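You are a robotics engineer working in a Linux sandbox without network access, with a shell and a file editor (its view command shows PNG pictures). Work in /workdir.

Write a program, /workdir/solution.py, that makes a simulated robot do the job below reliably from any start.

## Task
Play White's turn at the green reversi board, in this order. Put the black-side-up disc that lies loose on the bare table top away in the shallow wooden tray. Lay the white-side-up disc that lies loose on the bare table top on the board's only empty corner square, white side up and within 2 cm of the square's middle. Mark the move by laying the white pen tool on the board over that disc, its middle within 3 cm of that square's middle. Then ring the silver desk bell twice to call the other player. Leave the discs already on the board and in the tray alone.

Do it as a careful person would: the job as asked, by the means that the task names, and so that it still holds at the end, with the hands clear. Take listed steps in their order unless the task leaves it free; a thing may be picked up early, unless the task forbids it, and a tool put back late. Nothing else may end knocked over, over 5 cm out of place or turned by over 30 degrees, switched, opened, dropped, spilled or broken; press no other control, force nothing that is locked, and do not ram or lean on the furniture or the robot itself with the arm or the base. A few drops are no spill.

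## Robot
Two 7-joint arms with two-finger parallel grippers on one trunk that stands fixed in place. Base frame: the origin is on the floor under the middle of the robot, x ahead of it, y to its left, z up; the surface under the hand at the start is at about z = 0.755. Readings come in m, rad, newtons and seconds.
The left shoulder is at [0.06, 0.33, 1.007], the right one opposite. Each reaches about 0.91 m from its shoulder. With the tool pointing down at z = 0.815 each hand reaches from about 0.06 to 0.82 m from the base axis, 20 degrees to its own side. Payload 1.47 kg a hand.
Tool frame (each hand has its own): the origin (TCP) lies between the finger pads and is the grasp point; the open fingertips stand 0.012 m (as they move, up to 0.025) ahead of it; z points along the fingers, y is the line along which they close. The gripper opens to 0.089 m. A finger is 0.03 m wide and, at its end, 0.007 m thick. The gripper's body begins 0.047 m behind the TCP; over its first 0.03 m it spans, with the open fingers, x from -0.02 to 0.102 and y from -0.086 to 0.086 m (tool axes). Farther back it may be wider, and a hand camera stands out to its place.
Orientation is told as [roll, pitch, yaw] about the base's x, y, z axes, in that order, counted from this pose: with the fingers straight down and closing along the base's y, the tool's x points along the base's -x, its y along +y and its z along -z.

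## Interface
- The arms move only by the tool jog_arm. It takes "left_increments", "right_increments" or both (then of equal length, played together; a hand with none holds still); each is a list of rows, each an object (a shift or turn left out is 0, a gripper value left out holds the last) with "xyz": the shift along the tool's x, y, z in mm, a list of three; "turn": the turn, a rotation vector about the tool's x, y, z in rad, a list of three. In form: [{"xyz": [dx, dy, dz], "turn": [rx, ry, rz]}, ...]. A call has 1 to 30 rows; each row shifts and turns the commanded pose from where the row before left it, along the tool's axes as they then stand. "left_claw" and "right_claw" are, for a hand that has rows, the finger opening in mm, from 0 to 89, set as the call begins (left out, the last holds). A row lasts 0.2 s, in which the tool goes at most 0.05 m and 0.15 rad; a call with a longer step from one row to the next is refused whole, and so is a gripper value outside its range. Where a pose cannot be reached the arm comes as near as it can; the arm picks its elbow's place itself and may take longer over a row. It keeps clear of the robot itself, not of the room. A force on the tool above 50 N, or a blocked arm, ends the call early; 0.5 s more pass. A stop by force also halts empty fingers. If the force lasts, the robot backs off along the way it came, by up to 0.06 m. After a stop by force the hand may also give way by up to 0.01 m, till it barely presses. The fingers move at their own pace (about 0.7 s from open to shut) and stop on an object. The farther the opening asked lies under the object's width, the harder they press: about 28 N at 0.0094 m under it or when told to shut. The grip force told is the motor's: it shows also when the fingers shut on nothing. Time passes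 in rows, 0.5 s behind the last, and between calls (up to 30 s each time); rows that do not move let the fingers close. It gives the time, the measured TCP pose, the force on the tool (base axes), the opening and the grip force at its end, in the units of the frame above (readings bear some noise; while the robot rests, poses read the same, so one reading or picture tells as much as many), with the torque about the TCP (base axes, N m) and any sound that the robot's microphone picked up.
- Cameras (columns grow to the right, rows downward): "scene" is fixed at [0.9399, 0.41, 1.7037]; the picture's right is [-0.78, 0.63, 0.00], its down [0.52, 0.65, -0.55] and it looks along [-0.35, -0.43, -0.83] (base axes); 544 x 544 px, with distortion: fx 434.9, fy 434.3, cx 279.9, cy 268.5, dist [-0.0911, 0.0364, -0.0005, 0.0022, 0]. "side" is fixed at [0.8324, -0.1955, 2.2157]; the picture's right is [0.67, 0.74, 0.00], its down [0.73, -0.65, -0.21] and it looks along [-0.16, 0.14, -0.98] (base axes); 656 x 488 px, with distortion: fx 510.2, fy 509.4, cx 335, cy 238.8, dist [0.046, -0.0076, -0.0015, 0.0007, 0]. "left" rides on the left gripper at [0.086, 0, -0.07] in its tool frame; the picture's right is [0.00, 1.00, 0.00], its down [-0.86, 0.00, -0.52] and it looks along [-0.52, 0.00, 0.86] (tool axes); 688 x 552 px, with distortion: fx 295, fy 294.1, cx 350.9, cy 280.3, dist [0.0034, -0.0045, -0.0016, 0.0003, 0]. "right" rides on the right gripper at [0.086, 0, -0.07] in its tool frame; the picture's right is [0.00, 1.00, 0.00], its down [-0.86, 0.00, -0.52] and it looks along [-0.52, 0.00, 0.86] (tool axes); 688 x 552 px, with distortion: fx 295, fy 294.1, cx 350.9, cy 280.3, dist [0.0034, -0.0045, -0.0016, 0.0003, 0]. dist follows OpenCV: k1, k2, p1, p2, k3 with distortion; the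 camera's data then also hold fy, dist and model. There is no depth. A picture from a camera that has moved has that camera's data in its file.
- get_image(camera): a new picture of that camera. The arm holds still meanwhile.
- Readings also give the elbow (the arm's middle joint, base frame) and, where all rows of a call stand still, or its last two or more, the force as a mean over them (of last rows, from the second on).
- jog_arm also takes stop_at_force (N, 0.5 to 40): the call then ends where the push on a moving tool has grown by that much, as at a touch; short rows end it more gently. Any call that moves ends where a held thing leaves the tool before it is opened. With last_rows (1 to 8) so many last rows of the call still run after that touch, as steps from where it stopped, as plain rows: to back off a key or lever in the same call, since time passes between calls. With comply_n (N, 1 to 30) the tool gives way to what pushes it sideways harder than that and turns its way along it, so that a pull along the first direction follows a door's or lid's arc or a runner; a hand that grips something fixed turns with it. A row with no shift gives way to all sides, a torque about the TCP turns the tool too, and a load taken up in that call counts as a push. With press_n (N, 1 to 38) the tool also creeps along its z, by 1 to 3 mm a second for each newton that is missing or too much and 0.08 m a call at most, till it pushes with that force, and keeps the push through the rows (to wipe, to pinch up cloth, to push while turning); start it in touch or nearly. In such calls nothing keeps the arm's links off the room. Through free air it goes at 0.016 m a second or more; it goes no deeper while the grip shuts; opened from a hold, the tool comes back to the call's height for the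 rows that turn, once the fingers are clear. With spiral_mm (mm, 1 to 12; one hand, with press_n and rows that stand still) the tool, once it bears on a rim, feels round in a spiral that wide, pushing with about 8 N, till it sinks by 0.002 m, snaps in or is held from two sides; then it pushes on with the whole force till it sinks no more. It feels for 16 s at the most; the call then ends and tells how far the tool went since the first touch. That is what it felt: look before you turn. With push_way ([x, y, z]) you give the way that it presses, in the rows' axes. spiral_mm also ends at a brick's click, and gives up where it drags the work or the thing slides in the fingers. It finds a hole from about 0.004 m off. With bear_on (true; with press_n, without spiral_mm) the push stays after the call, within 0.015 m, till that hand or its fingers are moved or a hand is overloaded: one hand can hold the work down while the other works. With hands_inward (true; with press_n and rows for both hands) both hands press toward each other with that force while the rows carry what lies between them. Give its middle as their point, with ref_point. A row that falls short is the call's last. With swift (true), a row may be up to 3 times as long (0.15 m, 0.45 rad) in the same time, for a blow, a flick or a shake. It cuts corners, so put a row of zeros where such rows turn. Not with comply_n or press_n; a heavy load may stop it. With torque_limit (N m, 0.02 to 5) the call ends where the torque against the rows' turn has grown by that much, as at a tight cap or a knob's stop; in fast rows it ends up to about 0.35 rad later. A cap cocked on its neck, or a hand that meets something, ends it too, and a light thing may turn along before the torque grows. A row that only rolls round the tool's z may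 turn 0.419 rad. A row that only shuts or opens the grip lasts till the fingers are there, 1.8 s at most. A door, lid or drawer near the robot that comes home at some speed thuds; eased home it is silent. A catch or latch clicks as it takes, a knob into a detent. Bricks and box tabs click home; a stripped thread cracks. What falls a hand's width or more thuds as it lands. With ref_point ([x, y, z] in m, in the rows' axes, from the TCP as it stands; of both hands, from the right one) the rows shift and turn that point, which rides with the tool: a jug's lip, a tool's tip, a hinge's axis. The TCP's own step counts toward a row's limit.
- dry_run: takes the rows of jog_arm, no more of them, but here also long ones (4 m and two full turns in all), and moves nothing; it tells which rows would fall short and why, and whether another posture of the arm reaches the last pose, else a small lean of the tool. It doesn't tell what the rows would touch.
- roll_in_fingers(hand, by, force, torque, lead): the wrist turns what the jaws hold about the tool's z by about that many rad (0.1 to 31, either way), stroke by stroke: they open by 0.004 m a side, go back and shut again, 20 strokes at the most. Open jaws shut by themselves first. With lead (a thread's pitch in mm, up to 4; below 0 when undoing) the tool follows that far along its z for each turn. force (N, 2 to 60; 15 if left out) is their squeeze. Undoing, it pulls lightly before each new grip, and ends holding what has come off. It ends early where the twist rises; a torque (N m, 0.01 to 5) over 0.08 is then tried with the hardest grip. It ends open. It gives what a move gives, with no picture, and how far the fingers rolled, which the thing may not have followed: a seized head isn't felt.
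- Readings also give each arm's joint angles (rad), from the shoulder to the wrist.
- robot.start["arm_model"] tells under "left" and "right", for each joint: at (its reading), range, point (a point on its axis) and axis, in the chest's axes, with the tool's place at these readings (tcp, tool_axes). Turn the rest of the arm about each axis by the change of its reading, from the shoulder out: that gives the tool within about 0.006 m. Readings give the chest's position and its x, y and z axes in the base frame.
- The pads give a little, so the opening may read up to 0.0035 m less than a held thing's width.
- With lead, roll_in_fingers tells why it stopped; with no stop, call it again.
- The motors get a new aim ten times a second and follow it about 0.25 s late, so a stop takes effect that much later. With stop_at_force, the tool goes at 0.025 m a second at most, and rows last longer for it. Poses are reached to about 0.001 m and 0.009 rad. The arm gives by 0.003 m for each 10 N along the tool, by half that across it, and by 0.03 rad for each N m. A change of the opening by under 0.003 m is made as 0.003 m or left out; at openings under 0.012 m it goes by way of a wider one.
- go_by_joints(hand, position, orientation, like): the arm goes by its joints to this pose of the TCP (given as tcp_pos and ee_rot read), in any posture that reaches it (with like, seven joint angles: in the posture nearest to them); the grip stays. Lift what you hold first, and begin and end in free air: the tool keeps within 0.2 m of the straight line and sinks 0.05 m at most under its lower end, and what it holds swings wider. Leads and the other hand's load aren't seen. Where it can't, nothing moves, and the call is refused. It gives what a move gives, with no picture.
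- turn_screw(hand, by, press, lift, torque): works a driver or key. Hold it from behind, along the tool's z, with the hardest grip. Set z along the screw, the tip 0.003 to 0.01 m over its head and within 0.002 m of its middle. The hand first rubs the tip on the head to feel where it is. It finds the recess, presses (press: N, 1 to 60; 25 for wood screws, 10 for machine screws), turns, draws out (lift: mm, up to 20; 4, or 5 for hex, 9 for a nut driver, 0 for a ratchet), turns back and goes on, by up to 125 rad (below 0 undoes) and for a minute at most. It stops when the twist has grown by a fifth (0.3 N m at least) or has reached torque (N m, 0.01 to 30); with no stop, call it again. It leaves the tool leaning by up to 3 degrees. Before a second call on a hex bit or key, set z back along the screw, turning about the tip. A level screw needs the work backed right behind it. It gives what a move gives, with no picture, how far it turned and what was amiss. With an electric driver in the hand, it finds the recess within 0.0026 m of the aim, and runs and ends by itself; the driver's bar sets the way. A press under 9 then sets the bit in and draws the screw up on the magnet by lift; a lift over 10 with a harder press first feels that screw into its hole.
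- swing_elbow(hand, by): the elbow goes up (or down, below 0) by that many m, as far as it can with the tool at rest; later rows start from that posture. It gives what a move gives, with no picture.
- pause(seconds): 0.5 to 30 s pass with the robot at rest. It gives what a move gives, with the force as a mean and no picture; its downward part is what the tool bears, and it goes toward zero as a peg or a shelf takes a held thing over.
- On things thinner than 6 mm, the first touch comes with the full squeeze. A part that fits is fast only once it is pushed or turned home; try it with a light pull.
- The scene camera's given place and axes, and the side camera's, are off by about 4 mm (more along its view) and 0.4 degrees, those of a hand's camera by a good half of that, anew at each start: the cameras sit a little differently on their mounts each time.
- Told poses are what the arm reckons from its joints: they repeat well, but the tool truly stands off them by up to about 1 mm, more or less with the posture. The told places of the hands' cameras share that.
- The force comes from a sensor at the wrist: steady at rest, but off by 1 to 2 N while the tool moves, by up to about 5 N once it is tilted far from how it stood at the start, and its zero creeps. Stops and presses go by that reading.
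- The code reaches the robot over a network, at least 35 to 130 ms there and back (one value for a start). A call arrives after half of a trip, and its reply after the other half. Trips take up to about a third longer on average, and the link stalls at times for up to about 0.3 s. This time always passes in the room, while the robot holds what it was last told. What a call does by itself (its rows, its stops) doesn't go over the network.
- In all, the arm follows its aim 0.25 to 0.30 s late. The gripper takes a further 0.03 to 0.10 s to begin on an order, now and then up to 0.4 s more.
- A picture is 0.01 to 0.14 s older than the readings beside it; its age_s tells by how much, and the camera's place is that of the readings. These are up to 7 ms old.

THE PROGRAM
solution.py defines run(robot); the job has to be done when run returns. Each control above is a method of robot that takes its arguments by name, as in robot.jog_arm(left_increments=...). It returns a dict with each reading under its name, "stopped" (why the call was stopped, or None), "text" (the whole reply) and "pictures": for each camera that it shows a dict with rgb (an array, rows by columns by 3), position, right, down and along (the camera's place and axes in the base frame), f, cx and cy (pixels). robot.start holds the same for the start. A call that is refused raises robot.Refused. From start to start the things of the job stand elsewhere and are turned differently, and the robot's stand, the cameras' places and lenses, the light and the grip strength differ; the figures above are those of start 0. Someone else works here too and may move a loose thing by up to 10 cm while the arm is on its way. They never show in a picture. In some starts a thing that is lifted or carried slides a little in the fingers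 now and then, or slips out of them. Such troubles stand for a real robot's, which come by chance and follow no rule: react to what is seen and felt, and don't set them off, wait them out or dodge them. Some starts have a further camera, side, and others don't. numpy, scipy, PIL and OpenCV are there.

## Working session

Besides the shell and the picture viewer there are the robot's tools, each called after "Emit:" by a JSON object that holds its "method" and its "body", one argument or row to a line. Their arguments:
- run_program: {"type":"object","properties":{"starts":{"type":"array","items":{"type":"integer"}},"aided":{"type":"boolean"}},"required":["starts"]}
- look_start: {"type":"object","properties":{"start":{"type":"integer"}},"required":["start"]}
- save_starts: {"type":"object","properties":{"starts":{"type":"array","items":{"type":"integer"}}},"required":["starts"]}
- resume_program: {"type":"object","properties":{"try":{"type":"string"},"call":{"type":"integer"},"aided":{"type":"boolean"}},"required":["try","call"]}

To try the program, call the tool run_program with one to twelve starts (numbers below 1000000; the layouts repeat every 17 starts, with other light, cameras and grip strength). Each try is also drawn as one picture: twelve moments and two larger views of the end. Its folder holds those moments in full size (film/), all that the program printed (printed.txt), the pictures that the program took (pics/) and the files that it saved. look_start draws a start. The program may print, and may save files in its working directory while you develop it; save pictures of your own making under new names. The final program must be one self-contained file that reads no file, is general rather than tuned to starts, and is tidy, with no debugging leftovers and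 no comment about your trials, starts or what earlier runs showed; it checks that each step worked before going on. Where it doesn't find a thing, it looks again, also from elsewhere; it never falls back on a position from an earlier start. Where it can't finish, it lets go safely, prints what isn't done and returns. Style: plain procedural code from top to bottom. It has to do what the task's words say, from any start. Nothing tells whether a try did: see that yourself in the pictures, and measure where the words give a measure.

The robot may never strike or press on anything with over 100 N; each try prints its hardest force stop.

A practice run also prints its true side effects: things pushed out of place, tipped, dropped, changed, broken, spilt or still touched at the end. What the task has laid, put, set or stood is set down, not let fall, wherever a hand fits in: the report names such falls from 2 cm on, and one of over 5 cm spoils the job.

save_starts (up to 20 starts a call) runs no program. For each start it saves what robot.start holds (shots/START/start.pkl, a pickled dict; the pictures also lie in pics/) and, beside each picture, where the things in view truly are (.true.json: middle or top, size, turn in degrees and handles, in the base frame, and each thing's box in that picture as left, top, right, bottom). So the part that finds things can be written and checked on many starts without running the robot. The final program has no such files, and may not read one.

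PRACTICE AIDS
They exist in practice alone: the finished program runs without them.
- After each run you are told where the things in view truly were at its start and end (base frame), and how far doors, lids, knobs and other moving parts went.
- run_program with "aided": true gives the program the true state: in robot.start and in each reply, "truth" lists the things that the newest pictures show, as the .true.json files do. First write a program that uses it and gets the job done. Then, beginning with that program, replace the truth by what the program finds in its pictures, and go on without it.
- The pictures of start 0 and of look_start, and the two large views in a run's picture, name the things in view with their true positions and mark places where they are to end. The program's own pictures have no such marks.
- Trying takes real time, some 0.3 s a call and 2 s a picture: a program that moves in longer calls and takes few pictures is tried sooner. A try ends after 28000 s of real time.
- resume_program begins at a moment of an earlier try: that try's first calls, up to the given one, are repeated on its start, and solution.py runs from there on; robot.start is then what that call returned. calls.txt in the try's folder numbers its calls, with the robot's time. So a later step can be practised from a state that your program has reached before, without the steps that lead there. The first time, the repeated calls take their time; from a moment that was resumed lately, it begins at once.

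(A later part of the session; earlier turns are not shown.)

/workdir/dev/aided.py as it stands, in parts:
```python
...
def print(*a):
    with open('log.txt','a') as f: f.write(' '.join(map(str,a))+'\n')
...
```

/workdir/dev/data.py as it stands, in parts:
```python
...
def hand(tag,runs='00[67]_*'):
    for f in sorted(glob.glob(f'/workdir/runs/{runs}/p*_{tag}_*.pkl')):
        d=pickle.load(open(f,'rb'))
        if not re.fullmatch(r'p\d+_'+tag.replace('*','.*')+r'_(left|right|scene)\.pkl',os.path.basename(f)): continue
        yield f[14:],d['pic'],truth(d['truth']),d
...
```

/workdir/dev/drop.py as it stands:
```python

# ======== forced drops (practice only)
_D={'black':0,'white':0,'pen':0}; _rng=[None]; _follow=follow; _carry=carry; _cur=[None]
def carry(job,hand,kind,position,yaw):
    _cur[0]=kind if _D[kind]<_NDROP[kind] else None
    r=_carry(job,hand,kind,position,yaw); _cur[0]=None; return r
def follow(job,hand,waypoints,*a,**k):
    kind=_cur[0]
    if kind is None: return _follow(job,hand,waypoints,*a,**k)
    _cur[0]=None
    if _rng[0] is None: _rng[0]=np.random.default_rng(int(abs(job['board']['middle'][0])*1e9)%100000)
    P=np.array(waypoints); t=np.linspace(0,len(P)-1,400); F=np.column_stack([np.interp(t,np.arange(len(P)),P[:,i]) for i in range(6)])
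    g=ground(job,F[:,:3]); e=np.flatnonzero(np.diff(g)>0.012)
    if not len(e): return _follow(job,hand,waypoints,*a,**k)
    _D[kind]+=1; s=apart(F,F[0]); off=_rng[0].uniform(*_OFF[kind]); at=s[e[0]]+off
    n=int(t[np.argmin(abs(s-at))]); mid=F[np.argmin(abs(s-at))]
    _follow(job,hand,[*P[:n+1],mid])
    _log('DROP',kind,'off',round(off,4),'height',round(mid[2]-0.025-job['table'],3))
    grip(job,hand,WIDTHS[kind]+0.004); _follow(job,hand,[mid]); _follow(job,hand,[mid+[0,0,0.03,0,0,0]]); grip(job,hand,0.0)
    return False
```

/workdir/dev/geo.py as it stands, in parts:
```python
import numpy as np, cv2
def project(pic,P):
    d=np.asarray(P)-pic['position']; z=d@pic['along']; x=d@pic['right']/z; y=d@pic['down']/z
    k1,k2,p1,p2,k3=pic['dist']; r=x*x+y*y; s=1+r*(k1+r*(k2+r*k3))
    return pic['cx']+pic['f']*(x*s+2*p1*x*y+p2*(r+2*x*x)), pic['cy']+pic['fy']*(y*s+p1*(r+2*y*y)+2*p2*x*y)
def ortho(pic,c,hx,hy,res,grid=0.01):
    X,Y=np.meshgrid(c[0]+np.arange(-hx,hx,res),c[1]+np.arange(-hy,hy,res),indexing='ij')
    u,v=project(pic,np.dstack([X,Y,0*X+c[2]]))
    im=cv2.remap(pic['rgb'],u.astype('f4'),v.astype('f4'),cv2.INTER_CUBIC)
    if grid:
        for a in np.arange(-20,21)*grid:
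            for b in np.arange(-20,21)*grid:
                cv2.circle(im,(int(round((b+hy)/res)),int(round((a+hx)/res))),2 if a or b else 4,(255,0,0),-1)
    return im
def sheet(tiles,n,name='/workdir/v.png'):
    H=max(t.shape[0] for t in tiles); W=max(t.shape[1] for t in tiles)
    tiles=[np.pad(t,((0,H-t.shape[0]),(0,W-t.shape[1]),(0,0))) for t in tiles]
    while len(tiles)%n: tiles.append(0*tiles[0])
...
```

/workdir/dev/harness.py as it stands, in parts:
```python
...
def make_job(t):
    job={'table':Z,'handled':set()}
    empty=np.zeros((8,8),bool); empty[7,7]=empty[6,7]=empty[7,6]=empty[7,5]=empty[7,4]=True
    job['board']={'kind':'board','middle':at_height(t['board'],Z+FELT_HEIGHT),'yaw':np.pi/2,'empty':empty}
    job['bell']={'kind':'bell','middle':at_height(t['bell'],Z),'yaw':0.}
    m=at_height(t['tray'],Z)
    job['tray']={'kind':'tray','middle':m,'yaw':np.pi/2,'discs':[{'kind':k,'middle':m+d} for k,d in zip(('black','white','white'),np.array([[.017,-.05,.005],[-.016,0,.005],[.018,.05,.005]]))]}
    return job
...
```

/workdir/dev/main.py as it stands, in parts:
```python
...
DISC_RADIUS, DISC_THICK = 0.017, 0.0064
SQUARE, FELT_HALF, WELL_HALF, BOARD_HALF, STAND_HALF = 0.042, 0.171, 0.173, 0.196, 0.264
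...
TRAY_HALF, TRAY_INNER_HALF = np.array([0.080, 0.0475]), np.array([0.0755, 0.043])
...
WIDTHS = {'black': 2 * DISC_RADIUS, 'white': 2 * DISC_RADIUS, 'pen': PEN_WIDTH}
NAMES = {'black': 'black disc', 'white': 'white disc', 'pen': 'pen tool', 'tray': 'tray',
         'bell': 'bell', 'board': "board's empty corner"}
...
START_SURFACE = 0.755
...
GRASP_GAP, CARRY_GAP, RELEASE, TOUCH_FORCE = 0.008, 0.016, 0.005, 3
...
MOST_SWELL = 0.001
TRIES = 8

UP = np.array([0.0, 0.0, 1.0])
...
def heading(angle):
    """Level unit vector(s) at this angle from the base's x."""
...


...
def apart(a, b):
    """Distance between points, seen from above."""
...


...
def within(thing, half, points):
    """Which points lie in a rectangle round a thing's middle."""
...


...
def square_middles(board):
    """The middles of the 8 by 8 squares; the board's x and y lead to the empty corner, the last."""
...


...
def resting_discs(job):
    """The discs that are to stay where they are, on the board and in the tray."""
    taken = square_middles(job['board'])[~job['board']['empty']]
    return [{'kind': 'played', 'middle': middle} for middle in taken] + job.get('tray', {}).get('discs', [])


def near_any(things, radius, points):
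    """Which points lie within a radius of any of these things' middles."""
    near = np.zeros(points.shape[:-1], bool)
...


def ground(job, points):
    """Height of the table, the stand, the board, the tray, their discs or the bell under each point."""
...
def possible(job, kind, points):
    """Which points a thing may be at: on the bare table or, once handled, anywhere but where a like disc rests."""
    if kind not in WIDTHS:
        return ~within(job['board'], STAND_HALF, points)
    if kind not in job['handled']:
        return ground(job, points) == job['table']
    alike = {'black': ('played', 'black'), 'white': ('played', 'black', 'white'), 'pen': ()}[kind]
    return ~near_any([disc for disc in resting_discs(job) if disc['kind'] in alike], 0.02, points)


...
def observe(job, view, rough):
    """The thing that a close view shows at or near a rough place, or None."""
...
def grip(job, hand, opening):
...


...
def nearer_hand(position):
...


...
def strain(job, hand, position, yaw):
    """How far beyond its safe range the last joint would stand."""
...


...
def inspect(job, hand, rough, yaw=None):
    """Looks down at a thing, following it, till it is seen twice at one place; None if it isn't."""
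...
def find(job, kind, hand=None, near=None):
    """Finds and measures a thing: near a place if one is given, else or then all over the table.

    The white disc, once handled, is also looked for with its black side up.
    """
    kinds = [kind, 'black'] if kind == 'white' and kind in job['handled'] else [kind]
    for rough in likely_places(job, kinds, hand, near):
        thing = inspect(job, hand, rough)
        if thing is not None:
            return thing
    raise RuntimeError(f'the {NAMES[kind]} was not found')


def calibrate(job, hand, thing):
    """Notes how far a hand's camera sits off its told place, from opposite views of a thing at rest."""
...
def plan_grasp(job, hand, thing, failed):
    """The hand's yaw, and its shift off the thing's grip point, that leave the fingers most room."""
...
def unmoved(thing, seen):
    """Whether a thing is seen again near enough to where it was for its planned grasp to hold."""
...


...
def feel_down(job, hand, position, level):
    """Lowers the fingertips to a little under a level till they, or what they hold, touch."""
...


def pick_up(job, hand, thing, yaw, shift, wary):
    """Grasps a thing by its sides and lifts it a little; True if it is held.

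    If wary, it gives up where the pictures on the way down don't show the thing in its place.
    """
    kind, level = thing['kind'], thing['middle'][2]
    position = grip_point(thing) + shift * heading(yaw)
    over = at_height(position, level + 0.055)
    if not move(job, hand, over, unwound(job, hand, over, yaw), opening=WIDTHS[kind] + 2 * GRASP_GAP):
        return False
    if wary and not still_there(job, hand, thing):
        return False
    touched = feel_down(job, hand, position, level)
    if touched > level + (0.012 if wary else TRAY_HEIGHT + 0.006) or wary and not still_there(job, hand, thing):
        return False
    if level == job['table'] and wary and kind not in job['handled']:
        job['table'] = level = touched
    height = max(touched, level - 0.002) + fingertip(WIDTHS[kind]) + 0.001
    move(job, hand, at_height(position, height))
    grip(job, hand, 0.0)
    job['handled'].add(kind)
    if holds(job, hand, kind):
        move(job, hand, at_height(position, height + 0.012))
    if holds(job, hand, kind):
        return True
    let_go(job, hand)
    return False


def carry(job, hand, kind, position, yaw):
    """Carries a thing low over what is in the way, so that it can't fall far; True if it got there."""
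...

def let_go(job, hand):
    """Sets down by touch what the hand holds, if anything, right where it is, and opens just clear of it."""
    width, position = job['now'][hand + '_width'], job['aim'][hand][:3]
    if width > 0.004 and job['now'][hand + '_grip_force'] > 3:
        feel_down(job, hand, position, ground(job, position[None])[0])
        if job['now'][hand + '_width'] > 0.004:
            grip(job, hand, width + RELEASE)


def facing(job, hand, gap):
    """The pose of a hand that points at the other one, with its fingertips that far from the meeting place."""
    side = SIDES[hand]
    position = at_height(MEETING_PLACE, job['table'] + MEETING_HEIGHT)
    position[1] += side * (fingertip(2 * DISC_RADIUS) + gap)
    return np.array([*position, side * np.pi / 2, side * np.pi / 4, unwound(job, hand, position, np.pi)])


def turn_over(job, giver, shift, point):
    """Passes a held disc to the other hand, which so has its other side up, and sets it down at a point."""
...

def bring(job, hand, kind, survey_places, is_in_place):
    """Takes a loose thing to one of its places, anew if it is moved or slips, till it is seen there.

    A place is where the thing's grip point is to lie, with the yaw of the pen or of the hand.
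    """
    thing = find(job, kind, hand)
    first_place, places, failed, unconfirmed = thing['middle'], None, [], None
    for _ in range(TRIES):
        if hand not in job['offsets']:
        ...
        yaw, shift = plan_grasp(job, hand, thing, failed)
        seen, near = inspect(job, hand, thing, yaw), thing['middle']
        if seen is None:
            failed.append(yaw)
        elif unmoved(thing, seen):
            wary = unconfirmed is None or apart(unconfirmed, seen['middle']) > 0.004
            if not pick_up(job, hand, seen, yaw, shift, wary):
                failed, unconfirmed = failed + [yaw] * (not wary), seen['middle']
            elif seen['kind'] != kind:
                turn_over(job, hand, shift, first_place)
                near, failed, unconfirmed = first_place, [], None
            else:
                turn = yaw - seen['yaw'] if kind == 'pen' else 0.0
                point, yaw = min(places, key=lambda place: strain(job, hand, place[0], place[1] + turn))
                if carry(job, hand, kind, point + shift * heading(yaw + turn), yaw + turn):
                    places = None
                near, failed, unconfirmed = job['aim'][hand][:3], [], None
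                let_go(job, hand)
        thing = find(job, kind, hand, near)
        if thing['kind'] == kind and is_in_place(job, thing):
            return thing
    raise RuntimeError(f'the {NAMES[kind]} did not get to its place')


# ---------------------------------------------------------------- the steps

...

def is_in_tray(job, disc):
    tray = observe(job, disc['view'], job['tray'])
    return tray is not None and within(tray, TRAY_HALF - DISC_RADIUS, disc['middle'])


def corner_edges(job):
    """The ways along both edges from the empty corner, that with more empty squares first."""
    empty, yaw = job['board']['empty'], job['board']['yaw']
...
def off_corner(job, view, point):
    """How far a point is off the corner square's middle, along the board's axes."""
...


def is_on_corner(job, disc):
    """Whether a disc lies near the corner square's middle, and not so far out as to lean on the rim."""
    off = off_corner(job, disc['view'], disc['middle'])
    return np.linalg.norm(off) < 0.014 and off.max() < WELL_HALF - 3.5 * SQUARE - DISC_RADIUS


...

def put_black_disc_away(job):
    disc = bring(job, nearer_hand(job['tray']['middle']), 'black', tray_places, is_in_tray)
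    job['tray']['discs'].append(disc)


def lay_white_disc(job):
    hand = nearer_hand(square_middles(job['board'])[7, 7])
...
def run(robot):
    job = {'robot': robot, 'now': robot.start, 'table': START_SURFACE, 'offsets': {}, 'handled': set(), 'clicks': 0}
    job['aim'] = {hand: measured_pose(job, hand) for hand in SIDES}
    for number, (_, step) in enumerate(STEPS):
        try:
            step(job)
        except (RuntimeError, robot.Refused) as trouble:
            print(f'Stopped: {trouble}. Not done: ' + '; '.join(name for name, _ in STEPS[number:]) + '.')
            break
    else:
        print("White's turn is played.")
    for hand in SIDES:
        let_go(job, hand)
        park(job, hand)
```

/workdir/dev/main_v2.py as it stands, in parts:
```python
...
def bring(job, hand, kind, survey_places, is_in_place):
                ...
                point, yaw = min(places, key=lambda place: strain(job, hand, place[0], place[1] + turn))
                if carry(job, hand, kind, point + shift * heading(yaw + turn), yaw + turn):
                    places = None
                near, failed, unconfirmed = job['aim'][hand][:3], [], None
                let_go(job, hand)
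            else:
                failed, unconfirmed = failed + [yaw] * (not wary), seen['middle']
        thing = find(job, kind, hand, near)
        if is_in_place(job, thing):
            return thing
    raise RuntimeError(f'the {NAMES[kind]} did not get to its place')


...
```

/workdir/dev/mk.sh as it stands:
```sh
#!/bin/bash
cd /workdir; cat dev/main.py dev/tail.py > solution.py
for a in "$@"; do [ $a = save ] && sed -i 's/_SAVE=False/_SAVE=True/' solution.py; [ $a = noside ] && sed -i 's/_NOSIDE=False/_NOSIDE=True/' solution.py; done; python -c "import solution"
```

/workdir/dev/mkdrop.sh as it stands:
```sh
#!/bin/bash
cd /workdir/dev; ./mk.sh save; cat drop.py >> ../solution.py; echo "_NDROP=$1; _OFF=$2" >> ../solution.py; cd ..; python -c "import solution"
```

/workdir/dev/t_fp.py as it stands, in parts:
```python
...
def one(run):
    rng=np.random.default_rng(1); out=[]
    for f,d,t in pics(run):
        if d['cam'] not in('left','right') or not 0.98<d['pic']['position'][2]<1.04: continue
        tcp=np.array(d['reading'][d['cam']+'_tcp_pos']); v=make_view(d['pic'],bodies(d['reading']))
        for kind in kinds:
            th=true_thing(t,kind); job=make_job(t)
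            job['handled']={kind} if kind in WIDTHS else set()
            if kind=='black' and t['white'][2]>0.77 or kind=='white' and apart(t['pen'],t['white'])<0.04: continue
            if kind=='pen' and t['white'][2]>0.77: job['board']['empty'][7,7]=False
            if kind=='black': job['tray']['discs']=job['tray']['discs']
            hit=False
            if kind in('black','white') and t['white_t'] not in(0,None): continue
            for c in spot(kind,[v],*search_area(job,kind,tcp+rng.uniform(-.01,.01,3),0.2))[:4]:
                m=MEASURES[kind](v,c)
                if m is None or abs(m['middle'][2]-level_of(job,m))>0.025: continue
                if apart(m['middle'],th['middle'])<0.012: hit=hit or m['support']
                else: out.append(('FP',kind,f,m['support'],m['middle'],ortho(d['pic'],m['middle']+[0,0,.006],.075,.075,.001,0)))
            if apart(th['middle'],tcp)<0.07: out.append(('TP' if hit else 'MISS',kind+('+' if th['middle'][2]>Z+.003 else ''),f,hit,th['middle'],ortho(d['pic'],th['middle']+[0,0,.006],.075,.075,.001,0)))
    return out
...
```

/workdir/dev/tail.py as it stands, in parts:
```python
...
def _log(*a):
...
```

```bash
cd /workdir/dev; python - <<'E'
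s=open('main.py').read()
def rep(a,b):
    global s
    assert s.count(a)==1,a
    s=s.replace(a,b)
rep('''    """The discs that are to stay where they are, on the board and in the tray."""
    taken = square_middles(job['board'])[~job['board']['empty']]
    return [{'kind': 'played', 'middle': middle} for middle in taken] + job.get('tray', {}).get('discs', [])
''','''    """The discs that are to stay where they are: on the board, in the tray, or waiting for their step."""
    played = [{'kind': 'played', 'middle': middle} for middle in square_middles(job['board'])[~job['board']['empty']]]
    return played + job.get('tray', {}).get('discs', []) + job['waiting']
''')
rep('''    """Which points a thing may be at: on the bare table or, once handled, anywhere but where a like disc rests."""
''','''    """Which points a thing may be at: on the bare table or, once gripped, anywhere but where a like disc rests."""
''')
rep('''    if kind not in job['handled']:
        return ground(job, points) == job['table']
    alike = {'black': ('played', 'black'), 'white': ('played', 'black', 'white'), 'pen': ()}[kind]
    return ~near_any([disc for disc in resting_discs(job) if disc['kind'] in alike], 0.02, points)
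''','''    if not job['gripped']:
        return ground(job, points) == job['table']
    alike = [disc for disc in resting_discs(job) if kind in OTHER_SIDE and disc['kind'] in (kind, 'played')]
    return ~near_any(alike, 0.02, points)
''')
rep('''    The white disc, once handled, is also looked for with its black side up.
    """
    kinds = [kind, 'black'] if kind == 'white' and kind in job['handled'] else [kind]
''','''    A disc that has been gripped may have fallen, so it is also looked for with its other side up.
    """
    kinds = [kind, OTHER_SIDE[kind]] if kind in OTHER_SIDE and job['gripped'] else [kind]
''')
rep("NAMES = {","OTHER_SIDE = {'black': 'white', 'white': 'black'}\nNAMES = {")
rep("if level == job['table'] and wary and kind not in job['handled']:","if level == job['table'] and wary and not job['gripped']:")
rep("    job['handled'].add(kind)\n","    job['gripped'] = True\n")
rep("            elif seen['kind'] != kind:\n","            elif kind == 'white' and seen['kind'] == 'black':\n")
rep("""        if thing['kind'] == kind and is_in_place(job, thing):
            return thing
""","""        if is_in_place(job, thing):
            job['gripped'] = False
            return thing
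""")
rep("""def is_in_tray(job, disc):
    tray = observe(job, disc['view'], job['tray'])
    return tray is not None and within(tray, TRAY_HALF - DISC_RADIUS, disc['middle'])
""","""def is_in_tray(job, disc):
    \"\"\"Whether a disc lies inside the tray's walls, and not on one of the other discs.\"\"\"
    tray = observe(job, disc['view'], job['tray'])
    if tray is None or near_any(job['tray']['discs'], 1.6 * DISC_RADIUS, disc['middle']):
        return False
    return within(tray, TRAY_HALF - DISC_RADIUS, disc['middle'])
""")
rep('''    """Whether a disc lies near the corner square's middle, and not so far out as to lean on the rim."""
    off = off_corner(job, disc['view'], disc['middle'])
    return np.linalg.norm(off) < 0.014 and off.max() < WELL_HALF - 3.5 * SQUARE - DISC_RADIUS
''','''    """Whether a disc lies white side up near the corner square's middle, and doesn't lean on the rim."""
    off = off_corner(job, disc['view'], disc['middle'])
    clear_of_rim = off.max() < WELL_HALF - 3.5 * SQUARE - DISC_RADIUS
    return disc['kind'] == 'white' and np.linalg.norm(off) < 0.014 and clear_of_rim
''')
rep("""def put_black_disc_away(job):
    disc = bring(job, nearer_hand(job['tray']['middle']), 'black', tray_places, is_in_tray)
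    job['tray']['discs'].append(disc)
""","""def put_black_disc_away(job):
    job['waiting'] = [find(job, 'white')]
    disc = bring(job, nearer_hand(job['tray']['middle']), 'black', tray_places, is_in_tray)
    job['tray']['discs'].append(disc)
    job['waiting'] = []
""")
rep("""    job = {'robot': robot, 'now': robot.start, 'table': START_SURFACE, 'offsets': {}, 'handled': set(), 'clicks': 0}
""","""    job = {'robot': robot, 'now': robot.start, 'table': START_SURFACE, 'offsets': {},
           'waiting': [], 'gripped': False, 'clicks': 0}
""")
open('main.py','w').write(s)
E
grep -n "handled" main.py; sed -i "s/job={'table':Z,'handled':set()}/job={'table':Z,'gripped':False,'waiting':[]}/" harness.py; sed -i "s/job\['handled'\]={kind} if kind in WIDTHS else set()/job['gripped']=True/" t_fp.py
python - <<'E'
import sys; sys.path.insert(0,'/workdir/dev')
from main import *
print(near_any([{'middle':np.zeros(3)}],0.02,np.array([0.01,0,0])), near_any([],0.02,np.array([0.01,0,0])))
E
./mkdrop.sh "{'black':1,'white':0,'pen':0}" "{'black':(-0.018,0.012),'white':(-0.016,0.008)}"
```

```text
True False
```

Emit:
{"method": "run_program", "body": {
  "starts": [121,123,126,127],
  "aided": true
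}}

```text
start 121: the program ran to its end; ended at 212 s after 163 calls; force stops 0; side effects: none; picture: runs/018_start121/film.png
truly, at the start (base frame, m): reversi disc middle [0.349, 0.104, 0.728], turned -145.0 degrees; disc tray top [0.545, 0.2, 0.729], turned -90.0 degrees; reversi disc middle [0.39, 0.05, 0.728], turned -90.0 degrees; board square a eight top [0.603, -0.053, 0.778], turned -90.0 degrees; pen tool middle [0.315, -0.026, 0.73], turned -90.0 degrees; reversi board middle [0.75, -0.2, 0.769], turned -90.0 degrees; bell plunger middle [0.74, 0.17, 0.783], slid to -0.0 (shut 0.0, open 0.005); reversi disc middle [0.602, -0.139, 0.781], turned 78.0 degrees; reversi disc middle [0.601, -0.178, 0.781], turned -171.0 degrees; reversi disc middle [0.645, -0.093, 0.781], turned 179.0 degrees; reversi disc middle [0.604, -0.22, 0.781], turned -60.0 degrees; reversi disc middle [0.643, -0.136, 0.781], turned -70.0 degrees; reversi disc middle [0.644, -0.18, 0.781], turned 41.0 degrees; reversi disc middle [0.601, -0.263, 0.781], turned -23.0 degrees; reversi disc middle [0.645, -0.219, 0.781], turned 115.0 degrees; reversi disc middle [0.687, -0.136, 0.781], turned 142.0 degrees
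truly, at the end (base frame, m): reversi disc middle [0.567, 0.198, 0.733], turned 49.0 degrees; disc tray top [0.545, 0.2, 0.729], turned -90.0 degrees; reversi disc middle [0.609, -0.052, 0.781], turned -90.0 degrees; board square a eight top [0.603, -0.053, 0.778], turned -90.0 degrees; pen tool middle [0.605, -0.047, 0.79], turned -90.0 degrees; reversi board middle [0.75, -0.2, 0.769], turned -90.0 degrees; bell plunger middle [0.74, 0.17, 0.783], slid to -0.0 (shut 0.0, open 0.005); hand gel cap middle [0.508, -0.58, 0.805], turned -70.0 degrees; hand gel bottle middle [0.508, -0.58, 0.764], turned -70.0 degrees; tablet middle [0.608, -0.606, 0.801], turned -118.0 degrees; tablet volume plus key middle [0.623, -0.669, 0.839], slid to -0.0 (shut 0.0, open 0.001); tablet volume minus key middle [0.632, -0.652, 0.839], slid to -0.0 (shut 0.0, open 0.001); tablet power key middle [0.611, -0.692, 0.839], slid to -0.0 (shut 0.0, open 0.001); tablet stand middle [0.609, -0.607, 0.775], turned -118.0 degrees; reversi disc middle [0.605, -0.349, 0.781], turned 88.0 degrees; black clock key middle [0.352, -0.846, 0.779], slid to -0.0 (shut 0.0, open 0.004)
truly, parts that move: bell plunger slides from 0 (shut) to 5 (open) mm: -0 at the start, -0 to 4.9 on the way, -0 at the end; black clock key slides from 0 (shut) to 4 (open) mm: -0 at the start, -0 to -0 on the way, -0 at the end; zero key slides from 0 (shut) to 2 (open) mm: -0 at the start, -0 to -0 on the way, -0 at the end; count key slides from 0 (shut) to 3 (open) mm: -0 at the start, -0 to -0 on the way, -0 at the end; tablet volume plus key slides from 0 (shut) to 1 (open) mm: -0 at the start, -0 to -0 on the way, -0 at the end; tablet volume minus key slides from 0 (shut) to 1 (open) mm: -0 at the start, -0 to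 -0 on the way, -0 at the end; tablet power key slides from 0 (shut) to 1 (open) mm: -0 at the start, -0 to -0 on the way, -0 at the end
White's turn is played.

start 123: the program ran to its end; ended at 197 s after 135 calls; force stops 0; side effects: none; picture: runs/018_start123/film.png
truly, at the start (base frame, m): reversi disc middle [0.371, 0.109, 0.728], turned -50.0 degrees; disc tray top [0.595, 0.15, 0.729], turned -90.0 degrees; reversi disc middle [0.464, 0.026, 0.728], turned 43.0 degrees; board square a eight top [0.653, -0.103, 0.778], turned -90.0 degrees; pen tool middle [0.344, -0.071, 0.73], turned -90.0 degrees; reversi board middle [0.8, -0.25, 0.769], turned -90.0 degrees; bell plunger middle [0.79, 0.12, 0.783], slid to -0.0 (shut 0.0, open 0.005); reversi disc middle [0.652, -0.189, 0.781], turned 78.0 degrees; reversi disc middle [0.651, -0.228, 0.781], turned -171.0 degrees; reversi disc middle [0.654, -0.271, 0.781], turned -60.0 degrees; reversi disc middle [0.693, -0.187, 0.781], turned -70.0 degrees; reversi disc middle [0.694, -0.23, 0.781], turned 41.0 degrees; reversi disc middle [0.651, -0.313, 0.781], turned -23.0 degrees; reversi disc middle [0.695, -0.143, 0.781], turned 179.0 degrees; reversi disc middle [0.695, -0.269, 0.781], turned 115.0 degrees; reversi disc middle [0.653, -0.354, 0.781], turned 51.0 degrees
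truly, at the end (base frame, m): reversi disc middle [0.616, 0.151, 0.733], turned -68.0 degrees; disc tray top [0.595, 0.15, 0.729], turned -90.0 degrees; reversi disc middle [0.66, -0.105, 0.781], turned 40.0 degrees; board square a eight top [0.653, -0.103, 0.778], turned -90.0 degrees; pen tool middle [0.658, -0.099, 0.79], turned -90.0 degrees; reversi board middle [0.8, -0.25, 0.769], turned -90.0 degrees; bell plunger middle [0.791, 0.12, 0.783], slid to -0.0 (shut 0.0, open 0.005); hand gel cap middle [0.558, -0.63, 0.805], turned -70.0 degrees; hand gel bottle middle [0.558, -0.63, 0.764], turned -70.0 degrees; tablet middle [0.658, -0.657, 0.801], turned -118.0 degrees; reversi disc middle [0.655, -0.399, 0.781], turned 88.0 degrees; reversi disc middle [0.653, -0.354, 0.781], turned 51.0 degrees; tablet stand middle [0.658, -0.657, 0.775], turned -118.0 degrees; reversi disc middle [0.651, -0.313, 0.781], turned -23.0 degrees; reversi disc middle [0.696, -0.4, 0.781], turned -77.0 degrees; black clock key middle [0.402, -0.896, 0.779], slid to -0.0 (shut 0.0, open 0.004)
truly, parts that move: bell plunger slides from 0 (shut) to 5 (open) mm: -0 at the start, -0 to 4.7 on the way, -0 at the end; black clock key slides from 0 (shut) to 4 (open) mm: -0 at the start, -0 to -0 on the way, -0 at the end; zero key slides from 0 (shut) to 2 (open) mm: -0 at the start, -0 to -0 on the way, -0 at the end; count key slides from 0 (shut) to 3 (open) mm: -0 at the start, -0 to -0 on the way, -0 at the end
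White's turn is played.

start 126: the program ran to its end; ended at 239 s after 187 calls; force stops 0; side effects: spare was dropped, not set down; picture: runs/018_start126/film.png
truly, at the start (base frame, m): reversi disc middle [0.39, 0.11, 0.728], turned -90.0 degrees; disc tray top [0.545, 0.15, 0.729], turned -90.0 degrees; reversi disc middle [0.425, 0.032, 0.728], turned -82.0 degrees; board square a eight top [0.603, -0.103, 0.778], turned -90.0 degrees; pen tool middle [0.353, -0.051, 0.73], turned -90.0 degrees; reversi board middle [0.75, -0.25, 0.769], turned -90.0 degrees; bell plunger middle [0.74, 0.12, 0.783], slid to -0.0 (shut 0.0, open 0.005); reversi disc middle [0.602, -0.189, 0.781], turned 78.0 degrees; reversi disc middle [0.601, -0.228, 0.781], turned -171.0 degrees; reversi disc middle [0.645, -0.143, 0.781], turned 179.0 degrees; reversi disc middle [0.643, -0.187, 0.781], turned -70.0 degrees; reversi disc middle [0.604, -0.271, 0.781], turned -60.0 degrees; reversi disc middle [0.644, -0.23, 0.781], turned 41.0 degrees; reversi disc middle [0.601, -0.313, 0.781], turned -23.0 degrees; reversi disc middle [0.645, -0.269, 0.781], turned 115.0 degrees; reversi disc middle [0.687, -0.186, 0.781], turned 142.0 degrees
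truly, at the end (base frame, m): reversi disc middle [0.568, 0.149, 0.733], turned -114.0 degrees; disc tray top [0.545, 0.15, 0.729], turned -90.0 degrees; reversi disc middle [0.603, -0.103, 0.781], turned -138.0 degrees; board square a eight top [0.603, -0.103, 0.778], turned -90.0 degrees; pen tool middle [0.606, -0.096, 0.79], turned -90.0 degrees; reversi board middle [0.75, -0.25, 0.769], turned -90.0 degrees; bell plunger middle [0.74, 0.12, 0.783], slid to -0.0 (shut 0.0, open 0.005); hand gel cap middle [0.508, -0.63, 0.805], turned -70.0 degrees; hand gel bottle middle [0.508, -0.63, 0.764], turned -70.0 degrees; tablet middle [0.608, -0.657, 0.801], turned -118.0 degrees; reversi disc middle [0.605, -0.399, 0.781], turned 88.0 degrees; reversi disc middle [0.603, -0.354, 0.781], turned 51.0 degrees; tablet volume minus key middle [0.632, -0.703, 0.839], slid to -0.0 (shut 0.0, open 0.001); tablet stand middle [0.608, -0.657, 0.775], turned -118.0 degrees; tablet volume plus key middle [0.623, -0.719, 0.839], slid to -0.0 (shut 0.0, open 0.001); tablet power key middle [0.61, -0.742, 0.839], slid to -0.0 (shut 0.0, open 0.001)
truly, parts that move: bell plunger slides from 0 (shut) to 5 (open) mm: -0 at the start, -0 to 4.8 on the way, -0 at the end; tablet volume minus key slides from 0 (shut) to 1 (open) mm: -0 at the start, -0 to -0 on the way, -0 at the end; tablet volume plus key slides from 0 (shut) to 1 (open) mm: -0 at the start, -0 to -0 on the way, -0 at the end; tablet power key slides from 0 (shut) to 1 (open) mm: -0 at the start, -0 to -0 on the way, -0 at the end; zero key slides from 0 (shut) to 2 (open) mm: -0 at the start, -0 to -0 on the way, -0 at the end; count key slides from 0 (shut) to 3 (open) mm: -0 at the start, -0 to -0 on the way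, -0 at the end
White's turn is played.

start 127: the program ran to its end; ended at 261 s after 161 calls; force stops 0; side effects: none; picture: runs/018_start127/film.png
truly, at the start (base frame, m): reversi disc middle [0.353, 0.021, 0.728], turned -146.0 degrees; disc tray top [0.545, 0.1, 0.729], turned -90.0 degrees; reversi disc middle [0.415, -0.051, 0.728], turned -136.0 degrees; board square a eight top [0.603, -0.153, 0.778], turned -90.0 degrees; pen tool middle [0.338, -0.113, 0.73], turned -90.0 degrees; reversi board middle [0.75, -0.3, 0.769], turned -90.0 degrees; bell plunger middle [0.74, 0.07, 0.783], slid to -0.0 (shut 0.0, open 0.005); reversi disc middle [0.529, 0.1, 0.733], turned -40.0 degrees; reversi disc middle [0.563, 0.15, 0.733], turned -90.0 degrees; disc tray middle [0.545, 0.1, 0.733], turned -90.0 degrees; reversi disc middle [0.562, 0.05, 0.733], turned 10.0 degrees; reversi disc middle [0.602, -0.239, 0.781], turned 78.0 degrees; reversi disc middle [0.601, -0.278, 0.781], turned -171.0 degrees; reversi disc middle [0.645, -0.193, 0.781], turned 179.0 degrees; reversi disc middle [0.643, -0.237, 0.781], turned -70.0 degrees; reversi disc middle [0.604, -0.321, 0.781], turned -60.0 degrees
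truly, at the end (base frame, m): reversi disc middle [0.524, 0.068, 0.747], turned -135.0 degrees; disc tray top [0.545, 0.1, 0.729], turned -90.0 degrees; reversi disc middle [0.415, -0.051, 0.728], turned -136.0 degrees; board square a eight top [0.603, -0.153, 0.778], turned -90.0 degrees; pen tool middle [0.338, -0.113, 0.73], turned -90.0 degrees; reversi board middle [0.75, -0.3, 0.769], turned -90.0 degrees; bell plunger middle [0.74, 0.07, 0.783], slid to -0.0 (shut 0.0, open 0.005); hand gel cap middle [0.508, -0.68, 0.805], turned -70.0 degrees; hand gel bottle middle [0.508, -0.68, 0.764], turned -70.0 degrees; reversi disc middle [0.605, -0.449, 0.781], turned 88.0 degrees; reversi disc middle [0.603, -0.404, 0.781], turned 51.0 degrees; reversi disc middle [0.601, -0.363, 0.781], turned -23.0 degrees; reversi disc middle [0.646, -0.45, 0.781], turned -77.0 degrees; tablet middle [0.608, -0.707, 0.801], turned -118.0 degrees; reversi disc middle [0.645, -0.407, 0.781], turned 14.0 degrees; reversi disc middle [0.604, -0.321, 0.781], turned -60.0 degrees
truly, parts that move: bell plunger slides from 0 (shut) to 5 (open) mm: -0 at the start, -0 to -0 on the way, -0 at the end; zero key slides from 0 (shut) to 2 (open) mm: -0 at the start, -0 to -0 on the way, -0 at the end; count key slides from 0 (shut) to 3 (open) mm: -0 at the start, -0 to -0 on the way, -0 at the end
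Stopped: the black disc was not found. Not done: put the black disc in the tray; lay the white disc on the empty corner; lay the pen tool over the white disc; ring the bell twice.
```

```bash
cd /workdir; grep -n "pick_up . right <white" runs/018_start126/log.txt | cut -c1-100;  awk '/pick_up . right <white/{f=1} f' runs/018_start126/log.txt | cut -c1-220 | head -16; echo; awk '/DROP/{f=1} f' runs/018_start127/log.txt | grep -v " pic "| cut -c1-200 | head -60
```

```text
241: 159.8 pick_up . right <white [0.4242, 0.0322, 0.7246] yaw=0.000 s=1.00> -1.5723 0.0000 True -> 
270: 176.5 pick_up . right <white [0.5326, -0.0551, 0.7555] yaw=-0.000 s=1.00> -0.5267 0.0000 True -
 159.8 pick_up . right <white [0.4242, 0.0322, 0.7246] yaw=0.000 s=1.00> -1.5723 0.0000 True -> True
 162.4    jog right 13 [0.5587, -0.0648, 0.8249] [0.0, 0.002, -1.573] w 0.0 g 20.2 q7 -1.093  stopped in row 10 (right hand): the held thing left the tool; the commanded pose is now th
 162.4 carry . right white [0.608, -0.1028, 0.782] -1.5716 -> False
 163.7    jog right 3 [0.5585, -0.0644, 0.9439] [0.0, 0.0, -1.573] w 0.0 g 20.0 q7 -1.082  
 164.6    jog right 1 [0.5591, -0.0909, 0.9448] [0.002, 0.002, -1.576] w 0.0884 g 0.1 q7 -1.124  
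 164.6    pic 49 right
 164.6       TRUTH white [0.533, -0.055, 0.759] yaw -88.0 tilt 0
 164.6 observe . . <white [0.5587, -0.0648, 0.8249] yaw=0.000 s=0.00> -> <white [0.5321, -0.0552, 0.7555] yaw=-0.000 s=1.00>
 165.8    jog right 1 [0.5322, -0.0811, 0.9452] [0.004, 0.002, -1.574] w 0.0884 g 0.1 q7 -1.084  
 165.8    pic 50 right
 165.8 observe . . <white [0.5321, -0.0552, 0.7555] yaw=-0.000 s=1.00> -> <white [0.5321, -0.0552, 0.7555] yaw=0.000 s=1.00>
 165.8 find . white right [0.5587, -0.0648, 0.8249] -> <white [0.5321, -0.0552, 0.7555] yaw=0.000 s=1.00>
 165.8 measure_board . <board [0.7489, -0.2499, 0.782] yaw=1.570 s=0.00> -> <board [0.7486, -0.2489, 0.7822] yaw=1.569 s=0.00>
 165.8 off_corner . . [0.5321, -0.0552, 0.7555] -> [0.0463, 0.0698]
 165.8 is_on_corner . <white [0.5321, -0.0552, 0.7555] yaw=0.000 s=1.00> -> False
 165.8 plan_grasp . right <white [0.5321, -0.0552, 0.7555] yaw=0.000 s=1.00> [] -> [-0.5267,0.0000]

  68.9 DROP black off 0.0099 height 0.034
  70.4    jog left 1 [0.5066, 0.0765, 0.7828] [-0.002, 0.003, 3.14] w 0.0384 g 0.1 q7 0.803  
  71.2    jog left 1 [0.5065, 0.0765, 0.7828] [-0.002, 0.003, 3.14] w 0.0384 g 0.0 q7 0.803  
  72.1    jog left 1 [0.5065, 0.0774, 0.8128] [0.003, -0.003, 3.14] w 0.0384 g 0.0 q7 0.77  
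  73.4    jog left 1 [0.5067, 0.0771, 0.8128] [0.005, -0.003, 3.14] w 0.0 g 14.2 q7 0.77  
  73.4 carry . left black [0.5664, 0.0988, 0.0] 3.1428 -> False
  74.9    jog left 4 [0.5067, 0.0772, 0.9444] [0.002, -0.005, 3.14] w 0.0 g 14.9 q7 0.63  
  75.9    jog left 1 [0.4808, 0.0769, 0.9443] [-0.002, 0.0, -3.138] w 0.0883 g 0.1 q7 0.62  
  75.9       TRUTH black [0.524, 0.068, 0.747] yaw -135.0 tilt 90
  75.9 observe . . <black [0.5062, 0.0769, 0.8132] yaw=0.000 s=0.00> -> None
  77.1    jog left 1 [0.4812, 0.077, 0.9444] [-0.001, 0.0, -3.136] w 0.0883 g 0.1 q7 0.62  
  77.1 observe . . <white [0.5062, 0.0769, 0.8132] yaw=0.000 s=0.00> -> None
  80.4    jog left 12 [0.3411, 0.5209, 0.9804] [0.002, 0.002, -3.138] w 0.0883 g 0.1 q7 -0.579  
  85.6    jog left 13 [0.7297, 0.2132, 0.9451] [0.0, -0.005, 2.965] w 0.0883 g 0.0 q7 0.094  
  85.6 observe . . <black [0.828, 0.195, 0.7247] yaw=0.000 s=0.00> -> None
  87.9    jog left 1 [0.7261, 0.1914, 0.9439] [-0.002, -0.003, 2.934] w 0.0883 g 0.1 q7 0.096  
  87.9 observe . . <black [0.843, 0.168, 0.7247] yaw=0.000 s=0.00> -> None
  90.4    jog left 7 [0.497, 0.0805, 0.9433] [0.0, 0.004, 2.936] w 0.0883 g 0.1 q7 0.372  
  90.4 observe . . <black [0.522, 0.075, 0.7297] yaw=0.000 s=0.00> -> None
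  93.2    jog left 7 [0.73, 0.212, 0.9441] [0.002, -0.005, 2.967] w 0.0883 g 0.1 q7 0.094  
  93.2 observe . . <white [0.852, 0.192, 0.7247] yaw=0.000 s=0.00> -> None
  95.0    jog left 4 [0.697, 0.0903, 0.9447] [-0.005, 0.002, 2.782] w 0.0883 g 0.0 q7 0.108  
  95.0 observe . . <white [0.759, 0.066, 0.7877] yaw=0.000 s=0.00> -> None
  96.9    jog left 1 [0.7042, 0.1133, 0.9441] [-0.004, 0.0, 2.815] w 0.0883 g 0.1 q7 0.103  
  96.9 observe . . <white [0.768, 0.093, 0.7877] yaw=0.000 s=0.00> -> None
 102.4    jog left 19 [0.4002, -0.0002, 1.0232] [-0.004, -0.005, 0.373] w 0.0883 g 0.1 q7 -2.018  
 106.2    jog left 15 [0.3999, -0.0002, 1.0238] [0.001, 0.0, 2.374] w 0.0883 g 0.2 q7 -0.014  
 110.1    jog left 15 [0.3999, -0.0001, 1.0237] [0.005, -0.001, -1.908] w 0.0883 g 0.1 q7 1.986  
 112.1    jog left 4 [0.4975, 0.0461, 0.9445] [-0.002, -0.002, -1.915] w 0.0883 g 0.0 q7 1.951  
 112.1 observe . . <black [0.507, 0.072, 0.7427] yaw=0.000 s=0.00> -> None
 114.1    jog left 4 [0.465, -0.0841, 0.9439] [-0.001, 0.002, -1.913] w 0.0883 g 0.0 q7 2.264  
 114.1 observe . . <black [0.474, -0.06, 0.7247] yaw=0.000 s=0.00> -> None
 116.2    jog left 4 [0.3214, -0.08, 0.9438] [-0.002, 0.002, -2.037] w 0.0883 g 0.1 q7 2.201  
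 116.2 observe . . <black [0.333, -0.057, 0.7247] yaw=0.000 s=0.00> -> None
 120.2    jog left 14 [0.5446, -0.146, 0.944] [0.005, -0.003, 2.363] w 0.0883 g 0.0 q7 0.25  
 120.2 observe . . <white [0.597, -0.198, 0.7782] yaw=0.000 s=0.00> -> None
 121.5    jog left 2 [0.5781, -0.1105, 0.9448] [0.003, 0.0, 2.442] w 0.0883 g 0.0 q7 0.251  
 121.5 observe . . <white [0.681, -0.198, 0.7782] yaw=0.000 s=0.00> -> None
 123.7    jog left 6 [0.6811, 0.0735, 0.9443] [0.0, 0.001, 2.744] w 0.0883 g 0.0 q7 0.253  
 123.7 observe . . <white [0.705, 0.063, 0.7877] yaw=0.000 s=0.00> -> None
 127.7    jog left 15 [0.3387, 0.5199, 0.9791] [0.002, 0.005, 2.747] w 0.0883 g 0.0 q7 -0.312  
 132.6    jog right 21 [0.6207, -0.201, 1.0217] [0.005, 0.005, 1.366] w 0.0887 g 0.1 q7 1.391  
 136.4    jog right 15 [0.6203, -0.1996, 1.0249] [-0.007, 0.005, -2.913] w 0.0887 g 0.0 q7 -0.569  
 140.2    jog right 15 [0.6199, -0.1995, 1.0257] [0.009, -0.003, -0.911] w 0.0887 g 0.2 q7 -2.477  
 144.4    jog right 11 [0.3413, -0.5194, 0.9804] [0.0, -0.002, -1.913] w 0.0887 g 0.0 q7 -2.447  
 148.3    jog left 12 [0.4987, 0.0858, 0.9443] [0.0, 0.004, 2.747] w 0.0883 g 0.1 q7 -0.031  
 148.3 observe . . <black [0.522, 0.075, 0.7297] yaw=0.000 s=0.00> -> None
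 150.7    jog left 6 [0.5517, -0.1111, 0.9442] [0.0, -0.003, 2.415] w 0.0883 g 0.0 q7 -0.215  
 150.7 observe . . <black [0.57, -0.129, 0.7842] yaw=0.000 s=0.00> -> None
 152.3    jog left 1 [0.5425, -0.1479, 0.9442] [0.0, -0.002, 2.356] w 0.0883 g 0.1 q7 -0.195  
 152.3 observe . . <black [0.57, -0.177, 0.7842] yaw=0.000 s=0.00> -> None
 154.6    jog left 1 [0.5485, -0.145, 0.945] [0.0, 0.002, 2.374] w 0.0883 g 0.1 q7 -0.185  
 154.6 observe . . <white [0.603, -0.198, 0.7782] yaw=0.000 s=0.00> -> None
 156.0    jog left 2 [0.5785, -0.1113, 0.9448] [-0.002, 0.0, 2.437] w 0.0883 g 0.1 q7 -0.197  
 156.0 observe . . <white [0.681, -0.198, 0.7782] yaw=0.000 s=0.00> -> None
 157.9    jog left 1 [0.5678, -0.1223, 0.9447] [0.0, 0.0, 2.416] w 0.0883 g 0.0 q7 -0.178  
 157.9 observe . . <white [0.597, -0.15, 0.7782] yaw=0.000 s=0.00> -> None
 161.3    jog left 12 [0.621, 0.2002, 1.0249] [-0.001, 0.0, 0.913] w 0.0883 g 0.1 q7 -2.14  
 165.9    jog left 15 [0.6205, 0.1987, 1.024] [-0.002, 0.0, 2.913] w 0.0883 g 0.0 q7 -0.241  
 169.8    jog left 15 [0.6202, 0.1993, 1.0253] [0.004, 0.002, -1.365] w 0.0883 g 0.0 q7 1.625  
```

```bash
cd /workdir; sed -n 262,300p runs/018_start126/log.txt | cut -c1-220; tail -3 runs/018_start126/calls.txt | cut -c1-200; ls runs/018_start126 | grep -v pkl
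```

```text
 170.1 still_there . right <white [0.5326, -0.0551, 0.7555] yaw=-0.000 s=1.00> -> True
 173.4    jog right 15 [0.5322, -0.055, 0.7792] [-0.002, 0.002, -0.527] w 0.0496 g 0.1 q7 -2.039  stopped in row 13 (right hand): the force on the tool changed by as much as was asked; the
 173.4 feel_down . right [0.5326, -0.0551, 0.7555] 0.7555 -> 0.7561
 173.4    pic 53 right
 173.4 still_there . right <white [0.5326, -0.0551, 0.7555] yaw=-0.000 s=1.00> -> True
 174.4    jog right 1 [0.5321, -0.0552, 0.7814] [-0.002, 0.002, -0.527] w 0.0496 g 0.2 q7 -2.039  
 175.7    jog right 1 [0.5322, -0.0552, 0.7816] [0.0, 0.002, -0.527] w 0.0345 g 25.3 q7 -2.039  
 176.5    jog right 1 [0.532, -0.0556, 0.7933] [-0.002, 0.002, -0.527] w 0.0345 g 25.1 q7 -2.04  
 176.5 pick_up . right <white [0.5326, -0.0551, 0.7555] yaw=-0.000 s=1.00> -0.5267 0.0000 True -> True
 178.9    jog right 9 [0.609, -0.1029, 0.826] [0.002, 0.002, -1.574] w 0.0 g 19.9 q7 -1.213  stopped in row 9 (right hand): the held thing left the tool; the commanded pose is now the
 178.9 carry . right white [0.608, -0.1028, 0.782] -1.5716 -> False
 180.3    jog right 3 [0.6087, -0.1036, 0.9443] [0.002, 0.002, -1.571] w 0.0 g 20.0 q7 -1.201  
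 181.7    jog right 1 [0.6091, -0.1289, 0.9445] [0.002, 0.0, -1.574] w 0.0887 g 0.0 q7 -1.239  
 181.7    pic 54 right
 181.7       TRUTH white [0.603, -0.103, 0.781] yaw -138.0 tilt 0
 181.7 observe . . <white [0.609, -0.1029, 0.826] yaw=0.000 s=0.00> -> <white [0.6023, -0.1031, 0.778] yaw=0.000 s=1.00>
 182.7    jog right 1 [0.6015, -0.1291, 0.9441] [0.0, 0.0, -1.574] w 0.0887 g 0.1 q7 -1.234  
 182.7    pic 55 right
 182.7 observe . . <white [0.6023, -0.1031, 0.778] yaw=0.000 s=1.00> -> <white [0.6024, -0.103, 0.778] yaw=0.000 s=1.00>
 182.7 find . white right [0.609, -0.1029, 0.826] -> <white [0.6024, -0.103, 0.778] yaw=0.000 s=1.00>
 182.7 measure_board . <board [0.7489, -0.2499, 0.782] yaw=1.570 s=0.00> -> <board [0.749, -0.2493, 0.782] yaw=1.568 s=0.00>
 182.7 off_corner . . [0.6024, -0.103, 0.778] -> [-0.001, -0.0001]
 182.7 is_on_corner . <white [0.6024, -0.103, 0.778] yaw=0.000 s=1.00> -> True
 188.3    jog right 7 [0.3492, -0.0555, 0.945] [0.002, 0.0, -1.574] w 0.0887 g 0.0 q7 -0.834  
 188.3    pic 56 right
 188.3 observe . . <pen [0.348, -0.03, 0.7245] yaw=1.571 s=0.00> -> <pen [0.349, -0.031, 0.7245] yaw=4.711 s=1.00>
 190.2    jog right 1 [0.3487, -0.0569, 0.9448] [0.0, 0.0, -1.574] w 0.0887 g 0.1 q7 -0.836  
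 190.2    pic 57 right
 190.2 observe . . <pen [0.349, -0.031, 0.7245] yaw=4.711 s=1.00> -> <pen [0.3486, -0.031, 0.7245] yaw=4.712 s=1.00>
 190.2 find . pen right -> <pen [0.3486, -0.031, 0.7245] yaw=4.712 s=1.00>
 190.2 plan_grasp . right <pen [0.3486, -0.031, 0.7245] yaw=4.712 s=1.00> [] -> [4.7115,0.0000]
 191.3    jog right 1 [0.3487, -0.0569, 0.9449] [0.0, 0.0, -1.574] w 0.0887 g 0.0 q7 -0.836  
 191.3    pic 58 right
 191.3 observe . . <pen [0.3486, -0.031, 0.7245] yaw=4.712 s=1.00> -> <pen [0.3487, -0.031, 0.7245] yaw=4.710 s=1.00>
 193.2    jog right 5 [0.3478, -0.0396, 0.7796] [0.0, -0.002, -1.574] w 0.0284 g 0.1 q7 -0.738  
 193.2    pic 59 right
 193.2 still_there . right <pen [0.3487, -0.031, 0.7245] yaw=4.710 s=1.00> -> True
 196.6    jog right 15 [0.3484, -0.0399, 0.7499] [0.002, 0.0, -1.574] w 0.0284 g 0.2 q7 -0.735  stopped in row 13 (right hand): the force on the tool changed by as much as was asked; the
 196.6 feel_down . right [0.3487, -0.04, 0.7245] 0.7245 -> 0.7249
185 234.3 s jog_arm
186 235.3 s jog_arm
187 239.1 s jog_arm
calls.txt
film
film.png
log.txt
pics
printed.txt
solution.py
```

```bash
cd /workdir/dev; python - <<'E'
s=open('main.py').read()
def rep(a,b):
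    global s
    assert s.count(a)==1,a
    s=s.replace(a,b)
old=s[s.index("def let_go("):s.index("def facing(")]
rep(old,'''def let_go(job, hand):
    """Sets down by touch what the hand holds, right where it is, and opens just clear of it; True if it did."""
    width, position = job['now'][hand + '_width'], job['aim'][hand][:3]
    if width < 0.004 or job['now'][hand + '_grip_force'] < 3:
        return False
    feel_down(job, hand, position, ground(job, position[None])[0])
    if job['now'][hand + '_width'] < 0.004:
        return False
    grip(job, hand, width + RELEASE)
    return True


''')
old=s[s.index("def bring("):s.index("# ---------------------------------------------------------------- the steps")]
rep(old,'''def lay_down(job, hand, thing, grasp, places):
    """Carries a held thing to the place that suits the wrist best; True if it was set down there."""
    yaw, shift = grasp
    turn = yaw - thing['yaw'] if thing['kind'] == 'pen' else 0.0
    point, way = min(places, key=lambda place: strain(job, hand, place[0], place[1] + turn))
    arrived = carry(job, hand, thing['kind'], point + shift * heading(way + turn), way + turn)
    return let_go(job, hand) and arrived


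def bring(job, hand, kind, survey_places, is_in_place):
    """Takes a loose thing to one of its places, anew if it is moved or slips, till it is seen there.

    A place is where the thing's grip point is to lie, with the yaw of the pen or of the hand.
    A thing that has fallen into its place is picked up again and set down, if it can be.
    """
    thing = find(job, kind, hand)
    first_place, places, failed, unconfirmed = thing['middle'], None, [], None
    for _ in range(TRIES):
        if hand not in job['offsets']:
            calibrate(job, hand, thing)
        places = places or survey_places(job, hand)
        yaw, shift = plan_grasp(job, hand, thing, failed)
        seen, near, laid = inspect(job, hand, thing, yaw), thing['middle'], False
        if seen is None:
            failed.append(yaw)
        elif unmoved(thing, seen):
            wary = unconfirmed is None or apart(unconfirmed, seen['middle']) > 0.004
            if pick_up(job, hand, seen, yaw, shift, wary):
                if kind == 'white' and seen['kind'] == 'black':
                    turn_over(job, hand, shift, first_place)
                    near = first_place
                else:
                    laid = lay_down(job, hand, seen, (yaw, shift), places)
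                    near = job['aim'][hand][:3]
                failed, unconfirmed, places = [], None, None if laid else places
            else:
                failed, unconfirmed = failed + [yaw] * (not wary), seen['middle']
        thing = find(job, kind, hand, near)
        if (laid or failed) and is_in_place(job, thing):
            job['gripped'] = False
            return thing
    raise RuntimeError(f'the {NAMES[kind]} did not get to its place')


''')
rep("TRIES = 8\n","TRIES = 10\n")
open('main.py','w').write(s)
s=open('drop.py').read()
s=s.replace("""    if not len(e): return""","""    if _OFF[kind]=='end':
        _D[kind]+=1; _follow(job,hand,waypoints); mid=P[-1]+np.r_[_rng[0].uniform(-.008,.008,2),0,0,0,0]; _follow(job,hand,[mid]); _log('DROP',kind,'end')
        grip(job,hand,WIDTHS[kind]+0.004); _follow(job,hand,[mid]); _follow(job,hand,[mid+[0,0,0.03,0,0,0]]); grip(job,hand,0.0)
        return False
    if not len(e): return""")
open('drop.py','w').write(s)
E
./mkdrop.sh "{'black':1,'white':1,'pen':1}" "{'black':'end','white':'end','pen':'end'}"
```

```text
(no output)
```

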